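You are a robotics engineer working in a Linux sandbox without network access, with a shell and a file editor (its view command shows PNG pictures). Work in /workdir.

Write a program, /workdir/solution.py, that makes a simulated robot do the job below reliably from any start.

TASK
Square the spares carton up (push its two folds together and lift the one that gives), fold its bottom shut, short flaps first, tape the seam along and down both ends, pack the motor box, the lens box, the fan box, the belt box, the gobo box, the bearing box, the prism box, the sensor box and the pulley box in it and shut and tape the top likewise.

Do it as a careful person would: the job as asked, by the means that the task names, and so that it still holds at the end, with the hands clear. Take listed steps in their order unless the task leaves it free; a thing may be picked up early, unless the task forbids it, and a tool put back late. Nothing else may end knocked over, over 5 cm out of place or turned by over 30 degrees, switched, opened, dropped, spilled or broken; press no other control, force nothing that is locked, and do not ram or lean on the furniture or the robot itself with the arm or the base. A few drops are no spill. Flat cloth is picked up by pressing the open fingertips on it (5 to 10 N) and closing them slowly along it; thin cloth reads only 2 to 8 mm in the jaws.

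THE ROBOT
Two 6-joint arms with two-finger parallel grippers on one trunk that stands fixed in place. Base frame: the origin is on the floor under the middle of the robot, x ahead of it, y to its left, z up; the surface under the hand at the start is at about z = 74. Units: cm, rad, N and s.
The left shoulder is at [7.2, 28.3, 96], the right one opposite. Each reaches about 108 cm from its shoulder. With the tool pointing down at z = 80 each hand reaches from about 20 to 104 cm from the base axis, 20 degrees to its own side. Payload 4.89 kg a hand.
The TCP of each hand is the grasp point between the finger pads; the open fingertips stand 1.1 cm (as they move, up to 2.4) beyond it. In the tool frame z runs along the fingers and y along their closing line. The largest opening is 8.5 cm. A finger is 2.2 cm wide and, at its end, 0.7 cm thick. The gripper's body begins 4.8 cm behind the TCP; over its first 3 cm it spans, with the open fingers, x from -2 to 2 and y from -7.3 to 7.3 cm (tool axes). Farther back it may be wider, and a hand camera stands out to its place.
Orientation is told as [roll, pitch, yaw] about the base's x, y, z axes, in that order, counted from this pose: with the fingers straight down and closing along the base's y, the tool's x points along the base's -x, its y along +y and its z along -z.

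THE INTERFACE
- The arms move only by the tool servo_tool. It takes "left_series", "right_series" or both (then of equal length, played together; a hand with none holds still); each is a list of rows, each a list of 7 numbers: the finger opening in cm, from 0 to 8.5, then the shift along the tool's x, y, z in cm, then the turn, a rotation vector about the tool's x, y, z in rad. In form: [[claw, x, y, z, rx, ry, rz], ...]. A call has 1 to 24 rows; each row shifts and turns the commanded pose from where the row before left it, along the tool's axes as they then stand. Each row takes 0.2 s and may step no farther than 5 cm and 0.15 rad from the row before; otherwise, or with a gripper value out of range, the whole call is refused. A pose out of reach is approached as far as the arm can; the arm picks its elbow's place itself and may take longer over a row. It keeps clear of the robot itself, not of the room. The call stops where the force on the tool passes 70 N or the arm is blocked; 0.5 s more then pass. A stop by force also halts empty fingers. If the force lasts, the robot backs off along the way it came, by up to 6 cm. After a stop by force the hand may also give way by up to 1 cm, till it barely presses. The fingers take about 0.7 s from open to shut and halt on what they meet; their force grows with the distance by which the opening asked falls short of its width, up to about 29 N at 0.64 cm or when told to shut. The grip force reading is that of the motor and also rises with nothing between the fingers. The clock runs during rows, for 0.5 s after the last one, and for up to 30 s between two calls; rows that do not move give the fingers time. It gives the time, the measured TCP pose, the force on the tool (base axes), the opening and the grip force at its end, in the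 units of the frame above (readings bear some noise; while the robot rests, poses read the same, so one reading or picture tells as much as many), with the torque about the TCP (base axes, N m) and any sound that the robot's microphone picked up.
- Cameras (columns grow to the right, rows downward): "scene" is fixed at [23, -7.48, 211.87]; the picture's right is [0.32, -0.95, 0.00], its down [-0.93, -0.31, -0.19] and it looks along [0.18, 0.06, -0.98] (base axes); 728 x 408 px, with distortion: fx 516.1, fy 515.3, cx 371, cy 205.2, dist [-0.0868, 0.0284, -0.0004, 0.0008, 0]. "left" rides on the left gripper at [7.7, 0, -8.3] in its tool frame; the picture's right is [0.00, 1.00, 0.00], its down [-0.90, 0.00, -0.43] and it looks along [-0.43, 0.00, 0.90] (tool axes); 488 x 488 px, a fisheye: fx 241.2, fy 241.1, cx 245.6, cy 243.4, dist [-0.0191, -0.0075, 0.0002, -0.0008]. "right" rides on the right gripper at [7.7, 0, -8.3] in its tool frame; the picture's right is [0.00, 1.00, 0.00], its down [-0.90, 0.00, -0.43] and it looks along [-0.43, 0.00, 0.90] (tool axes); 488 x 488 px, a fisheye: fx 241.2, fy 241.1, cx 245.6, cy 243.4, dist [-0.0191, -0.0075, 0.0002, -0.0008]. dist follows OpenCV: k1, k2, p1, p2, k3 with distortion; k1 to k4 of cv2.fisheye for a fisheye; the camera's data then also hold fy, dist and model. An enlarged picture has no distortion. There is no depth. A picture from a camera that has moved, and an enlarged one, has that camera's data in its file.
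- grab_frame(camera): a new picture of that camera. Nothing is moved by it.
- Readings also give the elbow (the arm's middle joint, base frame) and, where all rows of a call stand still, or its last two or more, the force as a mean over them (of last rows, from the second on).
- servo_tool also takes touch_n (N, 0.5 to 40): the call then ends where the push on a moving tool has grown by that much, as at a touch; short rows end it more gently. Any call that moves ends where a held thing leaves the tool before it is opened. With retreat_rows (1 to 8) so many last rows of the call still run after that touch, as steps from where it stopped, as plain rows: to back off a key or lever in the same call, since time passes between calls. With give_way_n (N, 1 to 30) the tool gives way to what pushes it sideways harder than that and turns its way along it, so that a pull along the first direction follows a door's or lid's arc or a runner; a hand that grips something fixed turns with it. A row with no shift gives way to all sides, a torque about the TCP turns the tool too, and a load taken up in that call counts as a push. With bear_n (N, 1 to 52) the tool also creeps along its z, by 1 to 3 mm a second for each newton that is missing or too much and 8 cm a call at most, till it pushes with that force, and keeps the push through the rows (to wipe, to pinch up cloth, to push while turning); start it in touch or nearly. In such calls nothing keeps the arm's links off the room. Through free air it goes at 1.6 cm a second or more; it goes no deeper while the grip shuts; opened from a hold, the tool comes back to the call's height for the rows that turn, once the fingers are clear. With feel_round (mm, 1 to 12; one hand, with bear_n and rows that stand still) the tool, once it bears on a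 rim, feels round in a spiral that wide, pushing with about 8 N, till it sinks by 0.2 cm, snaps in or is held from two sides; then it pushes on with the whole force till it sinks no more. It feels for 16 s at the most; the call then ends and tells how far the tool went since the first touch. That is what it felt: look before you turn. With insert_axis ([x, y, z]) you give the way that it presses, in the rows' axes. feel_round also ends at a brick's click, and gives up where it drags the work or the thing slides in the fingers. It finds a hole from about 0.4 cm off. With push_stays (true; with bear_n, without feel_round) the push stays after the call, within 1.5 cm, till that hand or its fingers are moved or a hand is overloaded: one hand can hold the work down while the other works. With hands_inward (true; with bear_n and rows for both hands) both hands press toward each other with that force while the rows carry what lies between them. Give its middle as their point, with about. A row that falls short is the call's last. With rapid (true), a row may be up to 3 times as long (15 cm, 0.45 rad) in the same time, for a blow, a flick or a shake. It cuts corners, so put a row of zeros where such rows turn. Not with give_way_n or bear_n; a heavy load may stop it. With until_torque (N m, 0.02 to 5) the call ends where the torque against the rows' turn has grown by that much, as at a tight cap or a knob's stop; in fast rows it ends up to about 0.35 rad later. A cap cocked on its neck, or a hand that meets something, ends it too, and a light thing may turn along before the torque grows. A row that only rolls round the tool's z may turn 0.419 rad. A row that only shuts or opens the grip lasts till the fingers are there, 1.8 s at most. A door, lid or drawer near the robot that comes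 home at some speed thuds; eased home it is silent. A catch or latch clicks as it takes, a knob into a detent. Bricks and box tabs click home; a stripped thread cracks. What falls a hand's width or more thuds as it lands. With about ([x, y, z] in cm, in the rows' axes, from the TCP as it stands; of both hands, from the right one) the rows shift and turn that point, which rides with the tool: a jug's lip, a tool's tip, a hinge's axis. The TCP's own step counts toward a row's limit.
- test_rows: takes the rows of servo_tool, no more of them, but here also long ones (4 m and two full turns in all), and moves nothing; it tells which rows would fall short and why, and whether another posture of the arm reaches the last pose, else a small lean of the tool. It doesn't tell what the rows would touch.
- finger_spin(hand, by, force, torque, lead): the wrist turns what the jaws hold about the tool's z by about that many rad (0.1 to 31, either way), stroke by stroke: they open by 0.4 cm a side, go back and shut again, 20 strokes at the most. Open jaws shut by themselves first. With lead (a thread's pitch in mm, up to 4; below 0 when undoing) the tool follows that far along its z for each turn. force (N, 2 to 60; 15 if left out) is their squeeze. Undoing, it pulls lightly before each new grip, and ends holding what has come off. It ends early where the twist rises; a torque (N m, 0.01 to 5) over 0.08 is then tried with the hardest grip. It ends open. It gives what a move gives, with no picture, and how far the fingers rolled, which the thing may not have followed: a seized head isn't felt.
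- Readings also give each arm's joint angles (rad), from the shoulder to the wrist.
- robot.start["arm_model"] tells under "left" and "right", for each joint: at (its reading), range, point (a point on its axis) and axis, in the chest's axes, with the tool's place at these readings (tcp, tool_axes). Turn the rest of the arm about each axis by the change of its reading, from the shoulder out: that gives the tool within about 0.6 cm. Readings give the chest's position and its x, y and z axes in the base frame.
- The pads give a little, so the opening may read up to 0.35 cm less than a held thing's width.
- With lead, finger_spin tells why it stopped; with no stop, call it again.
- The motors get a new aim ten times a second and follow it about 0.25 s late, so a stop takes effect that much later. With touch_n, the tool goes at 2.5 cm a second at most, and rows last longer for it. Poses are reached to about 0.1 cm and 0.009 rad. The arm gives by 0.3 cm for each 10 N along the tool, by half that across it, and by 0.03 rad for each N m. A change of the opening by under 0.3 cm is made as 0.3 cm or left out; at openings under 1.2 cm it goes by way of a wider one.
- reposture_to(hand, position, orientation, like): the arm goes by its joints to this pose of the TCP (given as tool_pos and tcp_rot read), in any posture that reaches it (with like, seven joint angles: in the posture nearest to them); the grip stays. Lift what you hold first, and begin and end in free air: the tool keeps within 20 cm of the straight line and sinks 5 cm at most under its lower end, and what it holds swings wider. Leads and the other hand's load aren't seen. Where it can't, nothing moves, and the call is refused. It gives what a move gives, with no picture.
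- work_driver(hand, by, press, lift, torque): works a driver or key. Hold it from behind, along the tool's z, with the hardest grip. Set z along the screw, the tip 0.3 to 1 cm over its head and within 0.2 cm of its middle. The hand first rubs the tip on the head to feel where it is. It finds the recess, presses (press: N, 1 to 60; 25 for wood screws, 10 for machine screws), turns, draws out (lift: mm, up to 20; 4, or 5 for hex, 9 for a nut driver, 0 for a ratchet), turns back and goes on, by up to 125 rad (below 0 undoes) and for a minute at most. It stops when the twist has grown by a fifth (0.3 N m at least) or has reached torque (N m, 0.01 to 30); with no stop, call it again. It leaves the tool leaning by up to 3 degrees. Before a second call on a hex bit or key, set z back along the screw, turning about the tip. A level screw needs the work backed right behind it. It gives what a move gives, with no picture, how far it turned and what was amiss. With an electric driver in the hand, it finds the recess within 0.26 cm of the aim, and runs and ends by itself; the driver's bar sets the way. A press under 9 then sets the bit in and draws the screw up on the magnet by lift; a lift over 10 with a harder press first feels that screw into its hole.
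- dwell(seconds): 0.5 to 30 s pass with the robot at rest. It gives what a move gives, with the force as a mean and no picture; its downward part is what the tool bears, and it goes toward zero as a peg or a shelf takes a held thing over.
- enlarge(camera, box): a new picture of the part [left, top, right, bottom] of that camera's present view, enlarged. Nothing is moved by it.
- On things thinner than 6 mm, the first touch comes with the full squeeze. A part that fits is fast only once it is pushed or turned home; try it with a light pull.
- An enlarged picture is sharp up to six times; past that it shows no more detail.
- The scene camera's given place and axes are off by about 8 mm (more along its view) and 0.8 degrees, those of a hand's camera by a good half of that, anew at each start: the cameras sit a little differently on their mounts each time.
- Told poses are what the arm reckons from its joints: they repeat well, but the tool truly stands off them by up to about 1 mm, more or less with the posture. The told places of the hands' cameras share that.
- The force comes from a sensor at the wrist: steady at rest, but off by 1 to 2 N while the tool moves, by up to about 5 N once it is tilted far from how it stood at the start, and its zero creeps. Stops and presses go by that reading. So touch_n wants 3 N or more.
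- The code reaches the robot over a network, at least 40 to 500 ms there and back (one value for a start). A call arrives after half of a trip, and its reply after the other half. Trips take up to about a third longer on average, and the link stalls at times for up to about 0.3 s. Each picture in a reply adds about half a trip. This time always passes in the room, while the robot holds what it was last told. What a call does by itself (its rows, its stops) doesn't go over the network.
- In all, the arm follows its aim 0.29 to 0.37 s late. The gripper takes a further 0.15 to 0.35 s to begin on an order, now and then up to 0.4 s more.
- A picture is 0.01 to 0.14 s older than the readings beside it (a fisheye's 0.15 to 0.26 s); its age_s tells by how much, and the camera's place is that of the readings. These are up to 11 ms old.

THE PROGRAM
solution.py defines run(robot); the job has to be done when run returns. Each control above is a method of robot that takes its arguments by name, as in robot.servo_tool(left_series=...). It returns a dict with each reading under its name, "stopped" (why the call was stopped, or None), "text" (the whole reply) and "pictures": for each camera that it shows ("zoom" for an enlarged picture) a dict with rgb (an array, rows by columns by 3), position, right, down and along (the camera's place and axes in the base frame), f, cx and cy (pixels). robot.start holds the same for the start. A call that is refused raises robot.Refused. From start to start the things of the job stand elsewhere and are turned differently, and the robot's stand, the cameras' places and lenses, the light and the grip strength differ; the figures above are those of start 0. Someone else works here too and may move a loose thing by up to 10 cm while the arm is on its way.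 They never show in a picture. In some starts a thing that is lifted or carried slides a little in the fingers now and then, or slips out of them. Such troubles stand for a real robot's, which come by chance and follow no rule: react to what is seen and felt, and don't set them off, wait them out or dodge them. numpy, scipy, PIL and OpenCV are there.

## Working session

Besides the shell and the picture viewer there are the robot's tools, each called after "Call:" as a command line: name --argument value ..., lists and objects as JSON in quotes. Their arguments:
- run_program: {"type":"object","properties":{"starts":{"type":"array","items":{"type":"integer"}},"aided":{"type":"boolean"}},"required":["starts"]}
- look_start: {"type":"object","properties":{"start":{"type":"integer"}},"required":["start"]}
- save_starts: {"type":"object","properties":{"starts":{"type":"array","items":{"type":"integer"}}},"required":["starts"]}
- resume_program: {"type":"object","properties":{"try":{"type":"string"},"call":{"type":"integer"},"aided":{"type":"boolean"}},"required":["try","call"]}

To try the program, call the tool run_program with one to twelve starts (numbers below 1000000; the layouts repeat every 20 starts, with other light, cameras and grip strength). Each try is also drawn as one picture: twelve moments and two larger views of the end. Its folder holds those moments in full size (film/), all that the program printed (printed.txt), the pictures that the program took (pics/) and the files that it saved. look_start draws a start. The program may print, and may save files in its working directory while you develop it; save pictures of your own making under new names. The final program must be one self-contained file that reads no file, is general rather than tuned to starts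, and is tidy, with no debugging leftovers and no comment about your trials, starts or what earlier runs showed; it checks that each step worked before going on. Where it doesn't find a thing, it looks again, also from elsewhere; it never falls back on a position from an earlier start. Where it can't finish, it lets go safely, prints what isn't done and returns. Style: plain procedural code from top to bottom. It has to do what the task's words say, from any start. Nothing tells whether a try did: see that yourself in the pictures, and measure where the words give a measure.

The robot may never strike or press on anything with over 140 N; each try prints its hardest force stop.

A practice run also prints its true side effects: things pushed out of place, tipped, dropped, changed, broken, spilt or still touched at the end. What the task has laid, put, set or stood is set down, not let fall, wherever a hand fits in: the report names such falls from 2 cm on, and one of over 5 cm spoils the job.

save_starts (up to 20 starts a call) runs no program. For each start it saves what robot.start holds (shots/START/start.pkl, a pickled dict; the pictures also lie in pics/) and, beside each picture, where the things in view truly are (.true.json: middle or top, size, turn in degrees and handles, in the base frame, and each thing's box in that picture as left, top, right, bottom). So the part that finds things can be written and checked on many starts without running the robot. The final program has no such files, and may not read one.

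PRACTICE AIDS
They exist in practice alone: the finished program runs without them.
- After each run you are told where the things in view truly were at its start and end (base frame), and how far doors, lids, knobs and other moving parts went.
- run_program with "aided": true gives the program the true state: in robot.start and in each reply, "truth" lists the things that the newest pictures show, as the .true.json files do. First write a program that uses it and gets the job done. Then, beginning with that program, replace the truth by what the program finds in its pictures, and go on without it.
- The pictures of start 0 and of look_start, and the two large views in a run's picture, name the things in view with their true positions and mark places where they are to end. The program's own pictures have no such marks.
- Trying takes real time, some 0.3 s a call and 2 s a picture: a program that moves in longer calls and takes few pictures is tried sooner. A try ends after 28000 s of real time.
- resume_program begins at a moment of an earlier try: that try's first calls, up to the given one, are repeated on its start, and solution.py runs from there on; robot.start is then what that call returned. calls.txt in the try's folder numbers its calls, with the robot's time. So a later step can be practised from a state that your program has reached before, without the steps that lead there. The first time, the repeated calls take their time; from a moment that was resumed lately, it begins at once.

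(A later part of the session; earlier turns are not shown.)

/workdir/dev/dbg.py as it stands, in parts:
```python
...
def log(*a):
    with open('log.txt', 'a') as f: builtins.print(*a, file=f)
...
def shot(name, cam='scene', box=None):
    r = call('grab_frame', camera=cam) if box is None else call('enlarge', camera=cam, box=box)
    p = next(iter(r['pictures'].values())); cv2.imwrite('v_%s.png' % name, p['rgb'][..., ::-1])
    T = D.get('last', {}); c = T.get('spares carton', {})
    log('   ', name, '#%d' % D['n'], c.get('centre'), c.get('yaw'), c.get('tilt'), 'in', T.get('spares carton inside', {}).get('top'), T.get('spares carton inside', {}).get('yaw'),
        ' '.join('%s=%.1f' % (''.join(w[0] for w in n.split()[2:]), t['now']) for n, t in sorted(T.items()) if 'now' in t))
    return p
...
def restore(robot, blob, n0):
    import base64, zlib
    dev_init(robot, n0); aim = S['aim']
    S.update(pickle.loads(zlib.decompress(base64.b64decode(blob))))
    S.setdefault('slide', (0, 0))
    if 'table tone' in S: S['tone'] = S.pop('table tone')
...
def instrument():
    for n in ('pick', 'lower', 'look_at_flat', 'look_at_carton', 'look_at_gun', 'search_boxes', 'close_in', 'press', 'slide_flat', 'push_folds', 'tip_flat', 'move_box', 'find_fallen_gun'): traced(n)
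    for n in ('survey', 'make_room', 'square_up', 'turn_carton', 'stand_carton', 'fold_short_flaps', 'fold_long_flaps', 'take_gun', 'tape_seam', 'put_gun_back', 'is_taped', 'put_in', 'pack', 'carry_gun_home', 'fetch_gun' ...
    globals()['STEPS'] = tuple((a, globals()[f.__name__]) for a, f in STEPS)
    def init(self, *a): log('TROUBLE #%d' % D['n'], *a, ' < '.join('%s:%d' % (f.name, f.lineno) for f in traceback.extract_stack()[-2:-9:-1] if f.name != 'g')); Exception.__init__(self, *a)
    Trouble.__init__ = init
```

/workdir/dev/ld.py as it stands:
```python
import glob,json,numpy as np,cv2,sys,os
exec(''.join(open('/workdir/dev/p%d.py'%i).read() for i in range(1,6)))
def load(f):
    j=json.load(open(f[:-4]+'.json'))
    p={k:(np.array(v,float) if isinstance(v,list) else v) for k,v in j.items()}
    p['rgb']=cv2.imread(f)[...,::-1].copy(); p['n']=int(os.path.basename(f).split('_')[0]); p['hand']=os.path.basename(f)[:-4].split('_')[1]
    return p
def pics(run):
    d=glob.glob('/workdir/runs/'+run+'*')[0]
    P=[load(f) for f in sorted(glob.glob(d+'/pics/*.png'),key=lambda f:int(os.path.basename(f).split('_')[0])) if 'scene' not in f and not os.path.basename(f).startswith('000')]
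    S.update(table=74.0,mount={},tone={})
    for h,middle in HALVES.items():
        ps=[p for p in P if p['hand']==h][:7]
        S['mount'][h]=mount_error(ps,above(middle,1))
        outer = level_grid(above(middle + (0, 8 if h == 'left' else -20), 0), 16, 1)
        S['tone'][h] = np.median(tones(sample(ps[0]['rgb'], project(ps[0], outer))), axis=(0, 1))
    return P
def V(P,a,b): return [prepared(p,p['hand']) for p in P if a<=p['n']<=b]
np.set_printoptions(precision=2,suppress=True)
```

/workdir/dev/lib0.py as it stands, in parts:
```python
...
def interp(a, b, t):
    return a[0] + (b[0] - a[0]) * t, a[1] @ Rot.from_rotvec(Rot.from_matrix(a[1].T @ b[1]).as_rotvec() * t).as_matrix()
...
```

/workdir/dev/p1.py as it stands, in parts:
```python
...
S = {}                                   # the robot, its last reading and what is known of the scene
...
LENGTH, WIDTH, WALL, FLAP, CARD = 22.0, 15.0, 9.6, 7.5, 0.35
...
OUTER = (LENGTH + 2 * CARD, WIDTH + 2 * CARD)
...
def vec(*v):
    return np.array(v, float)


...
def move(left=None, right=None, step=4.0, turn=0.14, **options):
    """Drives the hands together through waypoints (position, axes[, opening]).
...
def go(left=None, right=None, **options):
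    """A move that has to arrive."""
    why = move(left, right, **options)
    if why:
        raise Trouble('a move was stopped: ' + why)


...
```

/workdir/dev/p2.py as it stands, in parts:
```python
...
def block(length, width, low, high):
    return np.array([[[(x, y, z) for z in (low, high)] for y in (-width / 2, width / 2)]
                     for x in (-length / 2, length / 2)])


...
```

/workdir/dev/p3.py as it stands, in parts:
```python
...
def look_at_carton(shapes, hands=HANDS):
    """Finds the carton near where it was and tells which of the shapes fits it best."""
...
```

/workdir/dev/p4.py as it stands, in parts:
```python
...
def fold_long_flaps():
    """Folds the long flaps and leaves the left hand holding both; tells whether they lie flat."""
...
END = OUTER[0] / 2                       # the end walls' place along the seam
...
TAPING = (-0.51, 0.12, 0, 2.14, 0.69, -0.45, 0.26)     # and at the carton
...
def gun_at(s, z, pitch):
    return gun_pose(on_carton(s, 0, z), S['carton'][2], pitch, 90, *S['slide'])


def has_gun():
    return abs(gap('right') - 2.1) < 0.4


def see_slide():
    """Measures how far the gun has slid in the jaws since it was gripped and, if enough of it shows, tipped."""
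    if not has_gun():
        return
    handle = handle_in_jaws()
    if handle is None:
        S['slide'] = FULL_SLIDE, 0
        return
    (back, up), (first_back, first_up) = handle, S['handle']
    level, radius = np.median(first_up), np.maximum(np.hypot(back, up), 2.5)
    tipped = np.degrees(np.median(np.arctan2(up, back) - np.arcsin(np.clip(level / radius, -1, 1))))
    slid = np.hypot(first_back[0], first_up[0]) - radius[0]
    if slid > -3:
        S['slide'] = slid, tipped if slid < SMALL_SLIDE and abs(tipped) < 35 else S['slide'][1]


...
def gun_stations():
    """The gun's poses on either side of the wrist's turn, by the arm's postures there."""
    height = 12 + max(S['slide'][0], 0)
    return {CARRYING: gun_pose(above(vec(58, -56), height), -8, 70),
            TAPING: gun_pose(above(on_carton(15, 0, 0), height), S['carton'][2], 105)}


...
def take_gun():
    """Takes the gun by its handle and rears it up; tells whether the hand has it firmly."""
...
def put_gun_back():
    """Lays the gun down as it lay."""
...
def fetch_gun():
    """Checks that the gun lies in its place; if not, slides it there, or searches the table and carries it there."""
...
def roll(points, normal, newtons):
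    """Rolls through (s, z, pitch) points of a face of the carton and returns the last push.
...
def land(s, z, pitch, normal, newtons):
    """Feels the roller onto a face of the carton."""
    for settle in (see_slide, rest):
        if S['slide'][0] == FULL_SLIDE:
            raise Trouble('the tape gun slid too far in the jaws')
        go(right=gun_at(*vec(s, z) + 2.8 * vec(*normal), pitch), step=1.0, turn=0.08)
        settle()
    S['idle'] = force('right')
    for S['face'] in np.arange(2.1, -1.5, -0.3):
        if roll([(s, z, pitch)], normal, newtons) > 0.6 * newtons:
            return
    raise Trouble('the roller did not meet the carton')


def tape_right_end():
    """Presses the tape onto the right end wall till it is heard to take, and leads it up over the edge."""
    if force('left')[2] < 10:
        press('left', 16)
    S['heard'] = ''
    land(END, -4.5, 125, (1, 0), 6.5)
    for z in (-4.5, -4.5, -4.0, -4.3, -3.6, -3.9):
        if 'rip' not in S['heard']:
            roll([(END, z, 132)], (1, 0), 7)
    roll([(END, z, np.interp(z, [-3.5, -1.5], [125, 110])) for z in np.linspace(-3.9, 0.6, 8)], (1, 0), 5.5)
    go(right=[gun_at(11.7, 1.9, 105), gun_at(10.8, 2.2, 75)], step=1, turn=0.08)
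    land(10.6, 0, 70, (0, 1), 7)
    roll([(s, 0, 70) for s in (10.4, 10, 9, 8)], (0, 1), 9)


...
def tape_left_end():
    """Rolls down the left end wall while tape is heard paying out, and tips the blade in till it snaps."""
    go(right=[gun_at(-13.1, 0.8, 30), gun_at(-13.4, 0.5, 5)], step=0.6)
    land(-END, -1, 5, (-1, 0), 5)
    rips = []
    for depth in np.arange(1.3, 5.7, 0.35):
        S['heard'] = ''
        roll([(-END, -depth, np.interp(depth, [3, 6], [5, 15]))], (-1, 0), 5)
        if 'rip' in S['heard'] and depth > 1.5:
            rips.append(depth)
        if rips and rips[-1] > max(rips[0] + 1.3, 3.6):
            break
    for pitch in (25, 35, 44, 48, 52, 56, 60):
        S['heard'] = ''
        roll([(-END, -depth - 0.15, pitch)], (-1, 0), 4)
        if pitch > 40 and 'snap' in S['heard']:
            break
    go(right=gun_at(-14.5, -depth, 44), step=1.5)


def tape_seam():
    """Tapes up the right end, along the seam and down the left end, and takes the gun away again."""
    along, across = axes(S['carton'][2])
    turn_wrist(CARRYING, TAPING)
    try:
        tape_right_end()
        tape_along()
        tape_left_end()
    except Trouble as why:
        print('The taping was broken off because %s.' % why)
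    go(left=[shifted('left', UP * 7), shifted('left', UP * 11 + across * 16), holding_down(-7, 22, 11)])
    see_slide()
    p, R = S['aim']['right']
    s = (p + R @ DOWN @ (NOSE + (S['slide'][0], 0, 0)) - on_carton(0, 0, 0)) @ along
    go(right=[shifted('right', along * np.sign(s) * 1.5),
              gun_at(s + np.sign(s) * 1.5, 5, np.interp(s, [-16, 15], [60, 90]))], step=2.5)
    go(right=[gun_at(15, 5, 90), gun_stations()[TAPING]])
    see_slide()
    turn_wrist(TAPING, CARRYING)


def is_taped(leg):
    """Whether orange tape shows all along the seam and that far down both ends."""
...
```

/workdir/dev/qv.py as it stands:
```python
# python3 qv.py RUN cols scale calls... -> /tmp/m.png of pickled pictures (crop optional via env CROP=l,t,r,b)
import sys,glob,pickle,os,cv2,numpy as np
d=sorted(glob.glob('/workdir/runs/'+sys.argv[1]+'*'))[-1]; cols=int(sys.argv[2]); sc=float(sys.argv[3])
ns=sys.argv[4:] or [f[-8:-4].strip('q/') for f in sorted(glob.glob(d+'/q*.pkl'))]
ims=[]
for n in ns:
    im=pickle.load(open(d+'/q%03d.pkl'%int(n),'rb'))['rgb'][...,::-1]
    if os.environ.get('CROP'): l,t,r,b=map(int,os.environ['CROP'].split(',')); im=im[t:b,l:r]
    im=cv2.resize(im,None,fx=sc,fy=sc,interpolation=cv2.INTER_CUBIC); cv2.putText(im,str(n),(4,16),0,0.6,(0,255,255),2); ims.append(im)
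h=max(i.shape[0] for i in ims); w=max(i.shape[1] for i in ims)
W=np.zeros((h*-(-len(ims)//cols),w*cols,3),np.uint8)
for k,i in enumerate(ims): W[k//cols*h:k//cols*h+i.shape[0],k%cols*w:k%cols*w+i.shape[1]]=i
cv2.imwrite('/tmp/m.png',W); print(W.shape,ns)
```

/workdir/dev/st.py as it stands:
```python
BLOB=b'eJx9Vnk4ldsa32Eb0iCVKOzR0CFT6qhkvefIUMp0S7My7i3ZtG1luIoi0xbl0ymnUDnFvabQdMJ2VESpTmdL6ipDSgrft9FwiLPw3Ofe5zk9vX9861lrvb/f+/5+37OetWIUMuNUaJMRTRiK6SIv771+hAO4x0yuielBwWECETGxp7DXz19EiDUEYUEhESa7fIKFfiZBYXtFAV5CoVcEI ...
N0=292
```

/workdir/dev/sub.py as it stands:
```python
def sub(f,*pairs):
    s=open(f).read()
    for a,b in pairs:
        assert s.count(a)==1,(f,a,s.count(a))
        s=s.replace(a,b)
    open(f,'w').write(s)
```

```bash
cd /workdir/dev; mkdir -p bak110; cp p?.py bak110/; cat sub.py; python3 - <<'E'
from sub import sub
sub('p4.py',
('''    """Measures how far the gun has slid in the jaws since it was gripped and, if enough of it shows, tipped."""
''','''    """Measures how far the gun has slid in the jaws since it was gripped and, if enough of it shows, tipped.

    Its weight can only tip the handle's end toward the camera."""
'''),
("S['slide'] = slid, tipped if slid","S['slide'] = slid, max(tipped, 0) if slid"),
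("        go(right=gun_at(*vec(s, z) + 2.8 * vec(*normal), pitch), step=1.0, turn=0.08)","        move(right=gun_at(*vec(s, z) + 2.8 * vec(*normal), pitch), step=1.0, turn=0.08)"),
("    go(right=[gun_at(-13.1, 0.8, 30), gun_at(-13.4, 0.5, 5)], step=0.6)","    move(right=[gun_at(-13.1, 0.8, 30), gun_at(-13.4, 0.5, 5)], step=0.6)"),
("gun_at(s + np.sign(s) * 1.5, 5, np.interp","gun_at(s + np.sign(s) * 1.5, FLAP + 1.5, np.interp"),
("go(right=[gun_at(15, 5, 90), gun_stations()[TAPING]])","go(right=[gun_at(15, FLAP + 1.5, 90), gun_stations()[TAPING]])"),
('''    """Tapes up the right end, along the seam and down the left end, and takes the gun away again."""''',
 '''    """Tapes up the right end, along the seam and down the left end, and takes the gun away clear of the flaps."""'''))
E
python3 rs.py 110_start214 take_gun1
cat > t2.py <<'E'
def run(robot):
    restore(robot,BLOB,N0); instrument()
    try:
        keep_=globals()['see_slide']
        def wrong():
            keep_(); S['slide']=S['slide'][0],-5.2
        globals()['see_slide']=wrong
        tape_seam(); globals()['see_slide']=keep_; see_slide(); shot('a')
        put_gun_back(); fetch_gun(); shut=block(*OUTER,0,S['top']); look_at_carton([shut]); is_taped(5)
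        if fold_long_flaps():
            look_at_carton([shut], ('right',))
            if take_gun(): tape_seam()
            if has_gun(): put_gun_back()
            fetch_gun()
        look_at_carton([shut]); is_taped(5)
    except Exception: log(traceback.format_exc())
E
./mk.sh p1.py p2.py p3.py p4.py p5.py dbg.py st.py t2.py
```

```text
def sub(f,*pairs):
    s=open(f).read()
    for a,b in pairs:
        assert s.count(a)==1,(f,a,s.count(a))
        s=s.replace(a,b)
    open(f,'w').write(s)
/workdir/runs/110_start214 190
```

Call:
resume_program --try "110_start214" --call 190 --aided true

```text
start 214: the program ran to its end; ended at 893 s after 284 calls; force stops 0; side effects: none; picture: runs/111_start214/film.png
truly, at the start (base frame, cm): spares carton middle [34.2, -1.6, 74.2], turned -97.0 degrees; motor box middle [63.8, 4.6, 75.8], turned -98.0 degrees; spares carton inside top [30.0, -1.1, 81.8], turned -97.0 degrees; lens box middle [56.7, 13.3, 75.6], turned -47.0 degrees; fan box middle [39.8, 28.6, 75.2], turned 118.0 degrees; belt box middle [66.0, 22.9, 75.1], turned 58.0 degrees; gobo box middle [68.3, 11.5, 75.0], turned -175.0 degrees; bearing box middle [42.5, 17.2, 75.4], turned -32.0 degrees; prism box middle [39.8, 36.8, 75.5], turned 65.0 degrees; sensor box middle [30.1, 18.5, 75.0], turned -79.0 degrees; pulley box middle [57.4, 2.9, 75.3], turned 17.0 degrees; spares carton back top flap middle [41.1, -17.5, 75.1], turned to 0.0 degrees (shut 90.0, open 0.0); carton leaflet middle [78.5, -21.6, 87.3], turned -93.0 degrees; spares carton front top flap middle [42.8, -2.6, 74.2], turned to 0.0 degrees (shut 90.0, open 0.0); spares carton back wall middle [32.5, -16.5, 75.1], turned to 178.0 degrees (shut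 90.0, open 0.0); spares carton left top flap middle [42.8, 0.9, 74.8], turned to 0.0 degrees (shut 90.0, open 0.0)
truly, at the end (base frame, cm): spares carton middle [44.5, -18.3, 86.4], turned -56.0 degrees; motor box middle [49.9, 21.1, 75.8], turned -55.0 degrees; spares carton inside top [50.9, -14.0, 90.6], turned -56.0 degrees; lens box middle [56.7, 15.8, 75.6], turned -55.0 degrees; belt box middle [66.0, 22.9, 75.1], turned 58.0 degrees; gobo box middle [57.1, 24.5, 75.0], turned -146.0 degrees; bearing box middle [42.5, 17.2, 75.4], turned -32.0 degrees; prism box middle [39.8, 36.8, 75.5], turned 65.0 degrees; pulley box middle [51.0, 30.2, 75.3], turned 35.0 degrees; spares carton right bottom flap middle [55.2, -20.1, 90.8], turned to 90.0 degrees (shut 90.0, open 0.0); spares carton left bottom flap middle [46.7, -8.0, 90.8], turned to 90.0 degrees (shut 90.0, open 0.0); spares carton right wall middle [57.3, -23.3, 86.4], turned to 89.0 degrees (shut 90.0, open 0.0); spares carton left wall middle [44.6, -4.9, 86.4], turned to 89.0 degrees (shut 90.0, open 0.0); spares carton front bottom flap middle [47.7, -16.2, 91.2], turned to 90.3 degrees (shut 90.0, open 0.0); spares carton back bottom flap middle [54.2, -12.0, 91.2], turned to 90.3 degrees (shut 90.0, open 0.0); spares carton back wall middle [57.4, -9.8, 86.4], turned to 91.0 degrees (shut 90.0, open 0.0)
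truly, parts that move: spares carton back top flap turns from 90 (shut) to 0 (open) degrees: 0 at the start, 0 to 0 on the way, 0 at the end; spares carton front top flap turns from 90 (shut) to 0 (open) degrees: 0 at the start, 0 to 2.1 on the way, 0.1 at the end; spares carton back wall turns from 90 (shut) to 0 (open) degrees: 178 at the start, 70.2 to 178 on the way, 91 at the end; spares carton left top flap turns from 90 (shut) to 0 (open) degrees: 0 at the start, 0 to 0 on the way, 0 at the end; spares carton left wall turns from 90 (shut) to 0 (open) degrees: 2 at the start, 2 to 109.8 on the way, 89 at the end; spares carton left bottom flap turns from 90 (shut) to 0 (open) degrees: 0 at the start, 0 to 92.8 on the way, 90 at the end; spares carton back bottom flap turns from 90 (shut) to 0 (open) degrees: 0 at the start, -0.9 to 90.3 on the way, 90.3 at the end; spares carton front bottom flap turns from 90 (shut) to 0 (open) degrees: 0 at the start, 0 to 90.5 on the way, 90.3 at the end
```

```bash
cd /workdir/dev; cut -c1-330 ../runs/111_start214/log.txt
```

```text
   slide #194 0.14 0.0 true -0.11 -0.9
   slide #197 0.10 0.0 true -0.09 -0.6
     roll #216 2.21 11.3,-4.5@125:0.4/1.9 11.3,-4.5@125:1.4/1.6 11.3,-4.5@125:4.1/1.3 11.3,-4.5@132:5.8/1.3 11.3,-4.5@132:5.1/1.2 11.3,-4.0@132:5.9/1.1 11.3,-4.3@132:7.8/1.1 11.3,-3.6@132:5.4/1.1 11.3,-3.9@132:7.2/1.1 11.3,-3.9@125:5.4/1.1 11.3,-3.3@123:5.5/1.1 11.3,-2.6@118:5.4/1.1 11.3,-2.0@113:5.3/1.0 11.3,-1.3@110:5.3/1.0 11
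   slide #220 0.10 0.0 true -0.01 -0.7
     roll #232 2.21 10.6,0.0@70:0.7/1.9 10.6,0.0@70:0.8/1.6 10.6,0.0@70:1.0/1.3 10.6,0.0@70:0.9/1.0 10.6,0.0@70:1.6/0.8 10.6,0.0@70:10.8/0.7 10.4,0.0@70:8.3/0.7 10.0,0.0@70:8.2/0.7 9.0,0.0@70:8.2/0.6 8.0,0.0@70:7.1/0.6
#233 servo t476 L [47.4 -8.  99.4] [ 0.   0.1 -0.7] 6.89 R [ 53.9 -17.1 111.2] [-1.8  0.8 -1. ] 2.21 stopped in row 3 (left hand): the held thing left the tool;  
     roll #242 2.21 6.5,0.0@66:15.3/0.8 4.5,0.0@66:11.0/0.8 2.0,0.0@66:9.9/0.9 -0.5,0.0@66:10.1/0.9 -3.0,0.0@66:7.5/0.9 -5.5,0.0@66:10.1/0.9 -8.0,0.0@66:9.3/0.9 -9.5,0.0@66:8.3/0.9
     roll #244 2.21 -10.0,0.0@50:7.5/1.0 -10.0,0.0@30:5.5/1.0
  press('left', 28) #250 -> -0.14260406413115814
     roll #252 2.21 -11.0,0.0@30:2.3/0.8 -11.8,0.0@30:0.4/0.6
   slide #256 0.13 0.0 true 0.04 -0.2
#285 servo t562 L [ 57.6 -16.5  99.4] [-0.4  0.  -0.4] 7.25 R [ 36.4   7.4 101.4] [-2.3  1.4 -2.7] 2.23 stopped in row 4 (left hand): the held thing left the tool;  
   slide #288 0.18 0.0 true -0.00 -1.3
   slide #292 0.37 0.0 true 0.20 -0.4
   slide #296 0.36 0.0 true 0.23 0.1
== tape_seam1 at #296 t582 mine [ 50.76 -13.85 -55.68] true [44.2, -18.4, 86.4] -55.0 90 in [50.5, -14.0, 90.6] -55.0 bbf=52 bw=91 fbf=52 lbf=88 lw=89 rbf=88 rw=89
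   slide #297 0.35 0.0 true 0.23 0.1
    a #298 [44.2, -18.4, 86.4] -55.0 90 in [50.5, -14.0, 90.6] -55.0 bbf=52.0 bw=90.9 lbf=87.8 lw=89.1
== put_gun_back1 at #304 t599 mine [ 50.76 -13.85 -55.68] true [44.2, -18.4, 86.4] -55.0 90 in [50.5, -14.0, 90.6] -55.0 bbf=52 bw=91 fbf=52 ftf=2 lbf=88 lw=89 rbf=88 rw=89
  look_at_gun(16, 60) #311 -> [ 43.92 -44.32 -10.89]
== fetch_gun1 at #311 t611 mine [ 50.76 -13.85 -55.68] true [44.2, -18.4, 86.4] -55.0 90 in [50.5, -14.0, 90.6] -55.0 bbf=52 bw=91 fbf=52 ftf=2 lbf=88 lw=89 rbf=88 rw=89
  look_at_carton() #316 -> 0
== is_taped1 at #321 t625 mine [ 50.71 -13.87 -55.55] true [44.2, -18.4, 86.4] -55.0 90 in [50.5, -14.0, 90.6] -55.0 bbf=52 bw=91 fbf=52 ftf=2 lbf=88 lw=89 rbf=88 rw=89
     -> False 
  press('right', 22) #325 -> -0.1702104151235505
  press('left', 26) #331 -> -0.16424364602159064
== fold_long_flaps1 at #332 t654 mine [ 50.71 -13.87 -55.55] true [44.5, -18.2, 86.4] -56.0 90 in [50.8, -13.8, 90.6] -56.0 bbf=90 bw=91 fbf=90 ftf=2 lbf=90 lw=89 rbf=90 rw=89
     -> True 
  look_at_carton() #339 -> 0
  look_at_gun() #346 -> [ 43.92 -44.32 -10.89]
   slide #355 0.00 0.0 true -0.26 -1.8
== take_gun1 at #355 t694 mine [ 50.89 -13.95 -55.96] true [44.6, -18.2, 86.4] -56.0 90 in [50.9, -13.8, 90.6] -56.0 bbf=90 bw=91 fbf=90 ftf=2 lbf=90 lw=89 rbf=90 rw=89
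     -> True 
   slide #359 0.04 0.0 true -0.28 -2.0
   slide #362 0.01 0.0 true -0.25 -1.4
     roll #376 2.21 -11.3,-1.0@5:0.2/2.0 -11.3,-1.0@5:0.6/1.7 -11.3,-1.0@5:-0.0/1.4 -11.3,-1.0@5:0.4/1.1 -11.3,-1.0@5:5.0/0.9 -11.3,-1.3@5:3.2/0.9 -11.3,-1.6@5:4.9/0.9 -11.3,-2.0@5:4.5/0.9 -11.3,-2.3@5:5.4/0.9 -11.3,-2.7@5:5.6/0.9 -11.3,-3.0@5:4.8/0.9 -11.3,-3.4@6:4.1/0.9 -11.3,-3.7@7:4.3/0.8 -11.3,-4.1@8:4.5/0.8 -11.3,-4.4@9:5.
   slide #380 0.04 0.0 true -0.22 -1.2
     roll #392 2.21 10.6,0.0@70:0.2/1.9 10.6,0.0@70:0.4/1.6 10.6,0.0@70:0.4/1.3 10.6,0.0@70:0.5/1.0 10.6,0.0@70:1.7/0.8 10.6,0.0@70:8.5/0.6 10.4,0.0@70:7.7/0.6 10.0,0.0@70:7.5/0.6 9.0,0.0@70:10.7/0.6 8.0,0.0@70:9.3/0.6r
#393 servo t753 L [47.2 -8.  99.9] [-0.4  0.6 -0.7] 7.03 R [ 53.5 -17.6 110.9] [-2.8  2.1  1.7] 2.21 stopped in row 4 (left hand): the held thing left the tool;  
     roll #402 2.21 6.5,0.0@66:11.2/0.7r 4.5,0.0@66:9.2/0.7r 2.0,0.0@66:8.6/0.7r -0.5,0.0@66:9.2/0.7r -3.0,0.0@66:9.0/0.7r -5.5,0.0@66:8.5/0.7r -8.0,0.0@66:9.8/0.7r -9.5,0.0@66:8.7/0.7r
     roll #404 2.21 -10.0,0.0@50:7.0/0.8 -10.0,0.0@30:5.9/0.8
  press('left', 28) #410 -> -0.08266306228250156
     roll #412 2.21 -11.0,0.0@30:1.6/0.6 -11.8,0.0@30:0.2/0.3
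   slide #416 0.06 0.0 true -0.26 -1.3
#438 servo t828 L [ 53.8 -19.3  92.8] [-2.4  1.6 26.1] 7.25 R [ 38.2   3.9 103.4] [-5.3  6.  -2.6] 2.21  snap
     roll #438 2.21 -11.3,-1.0@5:0.2/2.0 -11.3,-1.0@5:0.4/1.7 -11.3,-1.0@5:-0.1/1.4 -11.3,-1.0@5:0.4/1.1 -11.3,-1.0@5:0.7/0.8 -11.3,-1.0@5:4.7/0.6r -11.3,-1.3@5:5.4/0.6 -11.3,-1.6@5:5.4/0.6 -11.3,-2.0@5:2.6/0.6 -11.3,-2.3@5:5.0/0.6r -11.3,-2.7@5:5.4/0.6 -11.3,-3.0@5:4.9/0.6 -11.3,-3.4@6:4.8/0.6 -11.3,-3.7@7:4.9/0.6 -11.3,-4.1@8:
#440 servo t831 L [ 55.7 -17.9  99.1] [-0.7  0.5 -0.9] 6.91 R [ 36.1   7.  102.7] [-3.1  1.7 -2.3] 2.21 stopped in row 3 (left hand): the held thing left the tool;  
   slide #443 0.03 0.0 true -0.22 -1.3
   slide #447 0.08 0.0 true -0.18 -1.6
   slide #451 0.07 0.0 true -0.14 -0.9
== tape_seam2 at #451 t851 mine [ 50.41 -14.27 -55.96] true [44.5, -18.3, 86.4] -56.0 90 in [50.9, -14.0, 90.6] -56.0 bbf=90 bw=91 fbf=90 ftf=2 lbf=90 lw=89 rbf=90 rw=89
== put_gun_back2 at #457 t867 mine [ 50.41 -14.27 -55.96] true [44.5, -18.3, 86.4] -56.0 90 in [50.9, -14.0, 90.6] -56.0 bbf=90 bw=91 fbf=90 lbf=90 lw=89 rbf=90 rw=89
  look_at_gun(16, 60) #464 -> [ 43.94 -44.42 -11.29]
== fetch_gun2 at #464 t878 mine [ 50.41 -14.27 -55.96] true [44.5, -18.3, 86.4] -56.0 90 in [50.9, -14.0, 90.6] -56.0 bbf=90 bw=91 fbf=90 lbf=90 lw=89 rbf=90 rw=89
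  look_at_carton() #469 -> 0
== is_taped2 at #474 t893 mine [ 50.99 -13.97 -55.76] true [44.5, -18.3, 86.4] -56.0 90 in [50.9, -14.0, 90.6] -56.0 bbf=90 bw=91 fbf=90 lbf=90 lw=89 rbf=90 rw=89
     -> False 
```

```bash
cd /workdir/dev; grep 'roll #376' ../runs/111_start214/log.txt | tr ' ' '\n' | grep '^11.3' | tr '\n' ' '; echo;  grep 'roll #438' ../runs/111_start214/log.txt; python3 tl.py 111; python3 qv.py 111_start214 2 1.5 473 474
```

```text
11.3,-4.5@125:0.4/1.9 11.3,-4.5@125:0.3/1.6 11.3,-4.5@125:4.0/1.3 11.3,-4.5@132:3.5/1.1r 11.3,-3.9@125:4.7/1.1 11.3,-3.3@123:5.0/1.0 11.3,-2.6@118:4.8/1.0 11.3,-2.0@113:5.3/1.0r 11.3,-1.3@110:4.6/0.9 11.3,-0.7@110:5.5/0.9 11.3,-0.0@110:1.6/0.7r 11.3,0.6@110:-0.3/0.4 
     roll #438 2.21 -11.3,-1.0@5:0.2/2.0 -11.3,-1.0@5:0.4/1.7 -11.3,-1.0@5:-0.1/1.4 -11.3,-1.0@5:0.4/1.1 -11.3,-1.0@5:0.7/0.8 -11.3,-1.0@5:4.7/0.6r -11.3,-1.3@5:5.4/0.6 -11.3,-1.6@5:5.4/0.6 -11.3,-2.0@5:2.6/0.6 -11.3,-2.3@5:5.0/0.6r -11.3,-2.7@5:5.4/0.6 -11.3,-3.0@5:4.9/0.6 -11.3,-3.4@6:4.8/0.6 -11.3,-3.7@7:4.9/0.6 -11.3,-4.1@8:4.6/0.6 -11.3,-4.4@9:4.5/0.5r -11.3,-4.6@25:3.3/0.5 -11.3,-4.6@35:4.5/0.5 -11.3,-4.6@44:4.9/0.6 -11.3,-4.6@48:4.9/0.6s
111_start214 17.45 0.6-gap-0.7 0.6-gap-1.5 | 
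111_start214 17.45 6.2 4.1 | -4.5r -2.0r -0.0rTraceback (most recent call last):
  File "/workdir/dev/qv.py", line 7, in <module>
    im=pickle.load(open(d+'/q%03d.pkl'%int(n),'rb'))['rgb'][...,::-1]
                   ~~~~^^^^^^^^^^^^^^^^^^^^^^^^^^^^
FileNotFoundError: [Errno 2] No such file or directory: '/workdir/runs/111_start214/q474.pkl'
```

View /tmp/m.png

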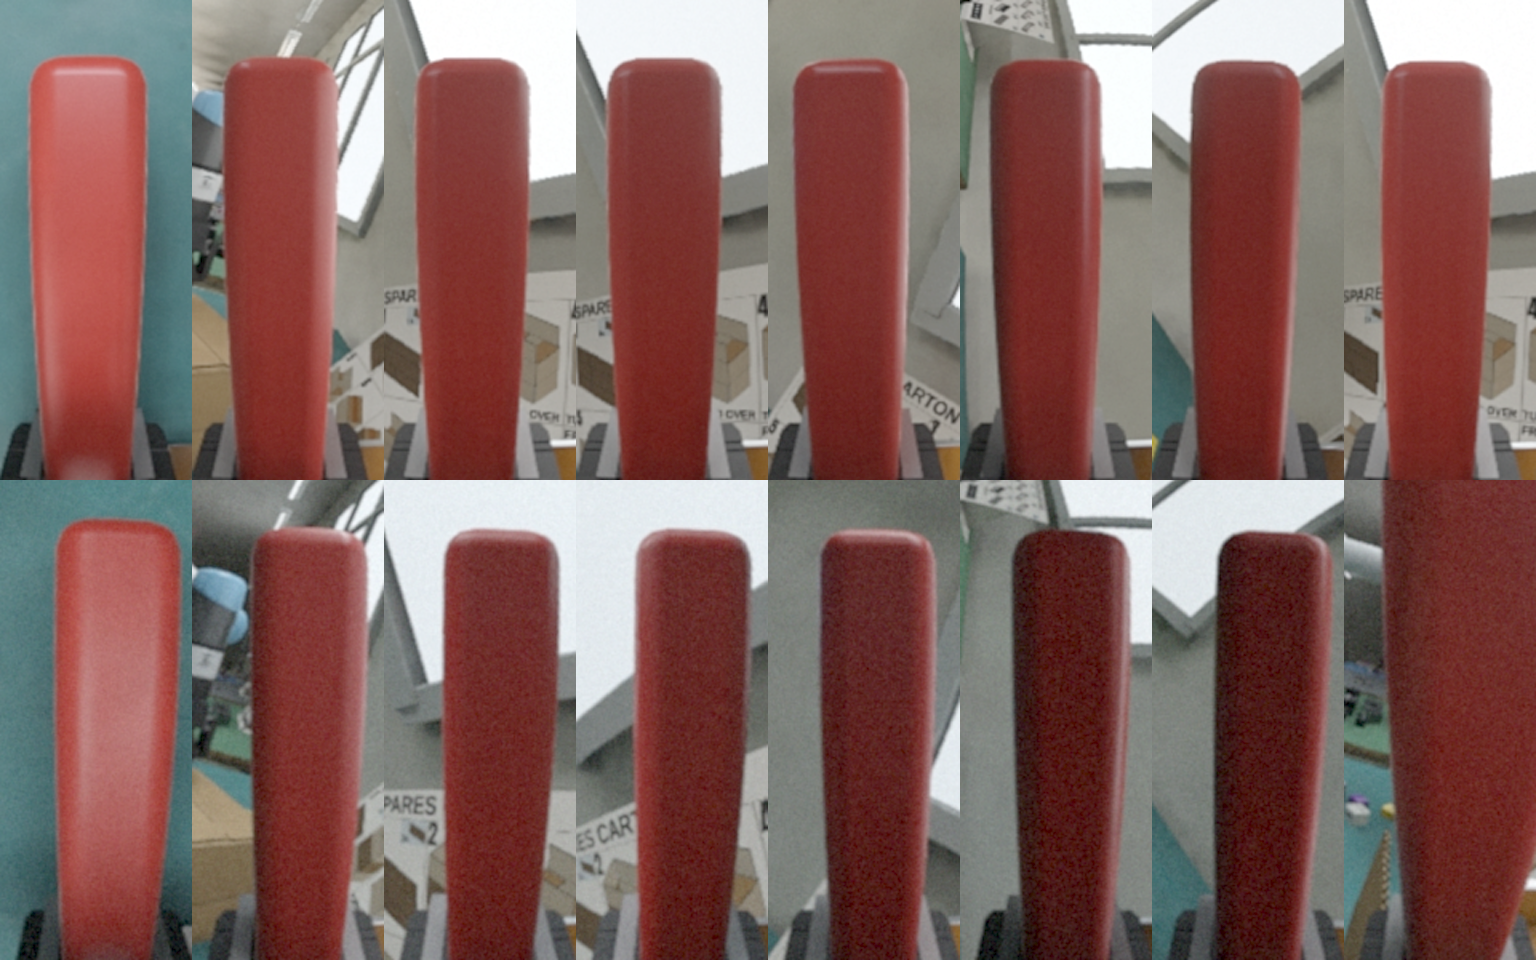

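```bash
cd /workdir/dev; python3 tl.py 101; for r in 104 105 106 107 108 109; do echo $r; grep -E 'roll #.* 11\.3,' ../runs/${r}_start306/log.txt | cut -c1-600; done; grep -h 'slide #' ../runs/{097,101,110,111}*/log.txt | awk 'NF==7 && $3<3 {d=$3-$6; s+=d; q+=d*d; n++; if(d>mx)mx=d; if(d<mn)mn=d} END{print s/n, sqrt(q/n-(s/n)^2), mn, mx}'
```

```text
101_start212 17.45 6.1 6.1 | -4.7r -3.4r -1.4r
101_start212 10.2 9.0 9.0 | -4.8r -4.2r -1.8r 0.0r
101_start214 17.45 6.3 6.1 | -4.7r -4.1r -2.1r -0.1r
101_start214 10.2 9.0 9.0 | -4.8r -4.2r -1.8r
101_start217 17.45 6.2 6.0 | -4.7r -4.1r -2.1r -0.1r
101_start217 10.2 9.0 9.0 | -4.8r -3.0r -2.4r 0.0r
101_start218 17.45 6.3 6.1 | -4.7r -3.4r -1.4r 0.6r
101_start218 10.2 9.0 9.0 | -4.8r -3.6r -1.8r
102_start218 17.45 6.4 6.2 | -4.1r -2.1r 0.6r
109_start306 17.45 6.0 6.0 | -4.5r -2.0r 0.6r
110_start127 17.45 6.2 6.1 | -4.5r -2.6r -0.0r
110_start127 10.2 9.0 9.0 | -4.5r -3.3r -1.3r 0.6r
110_start130 17.45 6.1 5.9 | -4.5r -3.3r -1.3r 0.6r
110_start130 10.2 9.0 9.0 | -4.5r -3.3r -2.0r 0.6r
110_start132 17.45 6.2 6.1 | -4.5r
110_start132 10.2 9.0 9.0 | -4.5r -3.3r -2.0r
110_start210 17.45 6.1 5.8 | -4.5r -3.3r -1.3r 0.6r
110_start210 10.2 9.0 9.0 | -4.5r -3.3r -2.0r
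110_start306 17.45 0.6-gap-1.1 6.0 | -4.5r -3.3r -0.7r 0.6r
110_start306 17.45 6.1 6.0 | -4.5r -3.3r -0.7r 0.6r
110_start306 10.2 9.0 9.0 | -4.5r -3.3r -2.0r
111_start214 17.45 0.6-gap-0.7 0.6-gap-1.5 | 
111_start214 17.45 6.2 4.1 | -4.5r -2.0r -0.0r
104
     roll #313 2.4 11.3,-5.4@110:0.1/1.9 11.3,-5.4@110:2.4/1.6 11.3,-5.4@110:2.5/1.3 11.3,-5.4@110:4.0/1.1 11.3,-5.4@110:4.1/1.0 11.3,-5.4@110:4.7/0.9 11.3,-4.7@110:3.8/0.8 11.3,-4.1@110:3.7/0.6 11.3,-3.4@110:2.9/0.4 11.3,-2.7@110:3.8/0.2 11.3,-2.1@110:3.6/0.1 11.3,-1.4@110:4.8/0.0r 11.3,-0.7@110:4.7/-0.0 11.3,-0.1@110:4.4/-0.1 11.3,0.6@110:4.0/-0.2r
105
     roll #305 2.24 11.3,-4.9@110:0.5/1.9 11.3,-4.9@110:1.6/1.6 11.3,-4.9@110:1.5/1.2 11.3,-4.9@110:4.3/1.1 11.3,-4.9@110:4.4/1.0 11.3,-4.9@110:5.0/1.0 11.3,-4.9@110:4.1/0.9
     roll #308 2.24 11.3,-4.9@110:4.5/0.8 11.3,-4.9@110:4.5/0.7
     roll #310 2.28 11.3,-4.9@110:4.0/0.6 11.3,-4.9@110:3.0/0.4
     roll #312 2.32 11.3,-4.9@110:4.9/0.3 11.3,-4.9@110:4.3/0.2
     roll #314 2.36 11.3,-4.9@110:4.8/0.1 11.3,-4.9@110:4.2/0.0
     roll #316 2.4 11.3,-4.9@110:3.9/-0.1 11.3,-4.9@110:4.6/-0.2
     roll #318 2.4 11.3,-4.9@110:4.8/-0.2 11.3,-4.9@110:4.7/-0.3
     roll #320 2.44 11.3,-4.9@110:4.1/-0.4 11.3,-4.9@110:4.9/-0.5
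     roll #322 2.44 11.3,-4.9@110:4.5/-0.5 11.3,-4.9@110:4.7/-0.6
     roll #324 2.48 11.3,-4.9@110:4.1/-0.7 11.3,-4.9@110:3.8/-0.9
     roll #326 2.48 11.3,-4.9@110:4.0/-1.0 11.3,-4.9@110:4.2/-1.1
106
     roll #307 2.24 11.3,-5.4@110:0.6/1.9 11.3,-5.4@110:1.9/1.6 11.3,-5.4@110:2.3/1.3 11.3,-5.4@110:4.5/1.2 11.3,-5.4@110:3.9/1.2 11.3,-5.4@110:3.9/1.1 11.3,-5.0@110:3.8/1.0 11.3,-4.6@110:3.7/1.0 11.3,-4.2@110:3.8/0.9
     roll #322 2.28 11.3,-5.4@110:-0.3/1.9 11.3,-5.4@110:-0.7/1.6 11.3,-5.4@110:2.5/1.3 11.3,-5.4@110:2.9/1.1 11.3,-5.4@110:3.1/1.0 11.3,-5.4@110:3.6/0.9 11.3,-5.0@110:2.8/0.7 11.3,-4.6@110:3.9/0.7 11.3,-4.2@110:3.2/0.6
     roll #337 2.28 11.3,-5.4@110:-0.1/1.9 11.3,-5.4@110:-1.6/1.6 11.3,-5.4@110:1.8/1.3 11.3,-5.4@110:3.2/1.1 11.3,-5.4@110:3.7/1.0 11.3,-5.4@110:3.2/0.9 11.3,-5.0@110:3.4/0.8 11.3,-4.6@110:3.2/0.7 11.3,-4.2@110:4.2/0.7
     roll #352 2.32 11.3,-5.4@125:0.6/1.9 11.3,-5.4@125:0.3/1.6 11.3,-5.4@125:3.4/1.3 11.3,-5.4@125:4.2/1.1 11.3,-5.4@125:4.9/1.0 11.3,-5.4@125:4.4/0.9 11.3,-5.0@125:3.3/0.7 11.3,-4.6@125:4.2/0.6 11.3,-4.2@125:3.5/0.4
     roll #367 2.36 11.3,-5.4@140:0.8/1.9 11.3,-5.4@140:0.9/1.6 11.3,-5.4@140:3.1/1.3 11.3,-5.4@140:6.3/1.1 11.3,-5.4@140:6.6/1.1 11.3,-5.4@140:6.7/1.0 11.3,-5.0@140:4.8/0.8 11.3,-4.6@140:4.2/0.7 11.3,-4.2@140:4.7/0.5
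107
108
109
     roll #310 2.24 11.3,-4.5@125:1.0/1.9 11.3,-4.5@125:1.9/1.6 11.3,-4.5@125:4.8/1.4 11.3,-4.5@132:4.7/1.3r 11.3,-3.9@125:3.9/1.1 11.3,-3.3@123:4.1/1.0 11.3,-2.6@118:4.3/1.0 11.3,-2.0@113:3.6/0.8r 11.3,-1.3@110:4.8/0.8 11.3,-0.7@110:5.2/0.7 11.3,-0.0@110:4.6/0.7 11.3,0.6@110:3.4/0.5r
0.106403 0.115556 -0.29 0.45
```

```bash
cd /workdir/dev; python3 - <<'E'
from sub import sub
sub('p4.py',
("""    roll([(END, z, np.interp(z, [-3.5, -1.5], [125, 110])) for z in np.linspace(-3.9, 0.6, 8)], (1, 0), 5.5)
""","""    heights = (-4.8, -4.4, *np.linspace(-3.9, 0.6, 8))
    roll([(END, z, np.interp(z, [-3.5, -1.5], [125, 110])) for z in heights], (1, 0), 5.5)
"""))
E
./mk.sh p1.py p2.py p3.py p4.py p5.py dbg.py tf.py
```

```text
(no output)
```

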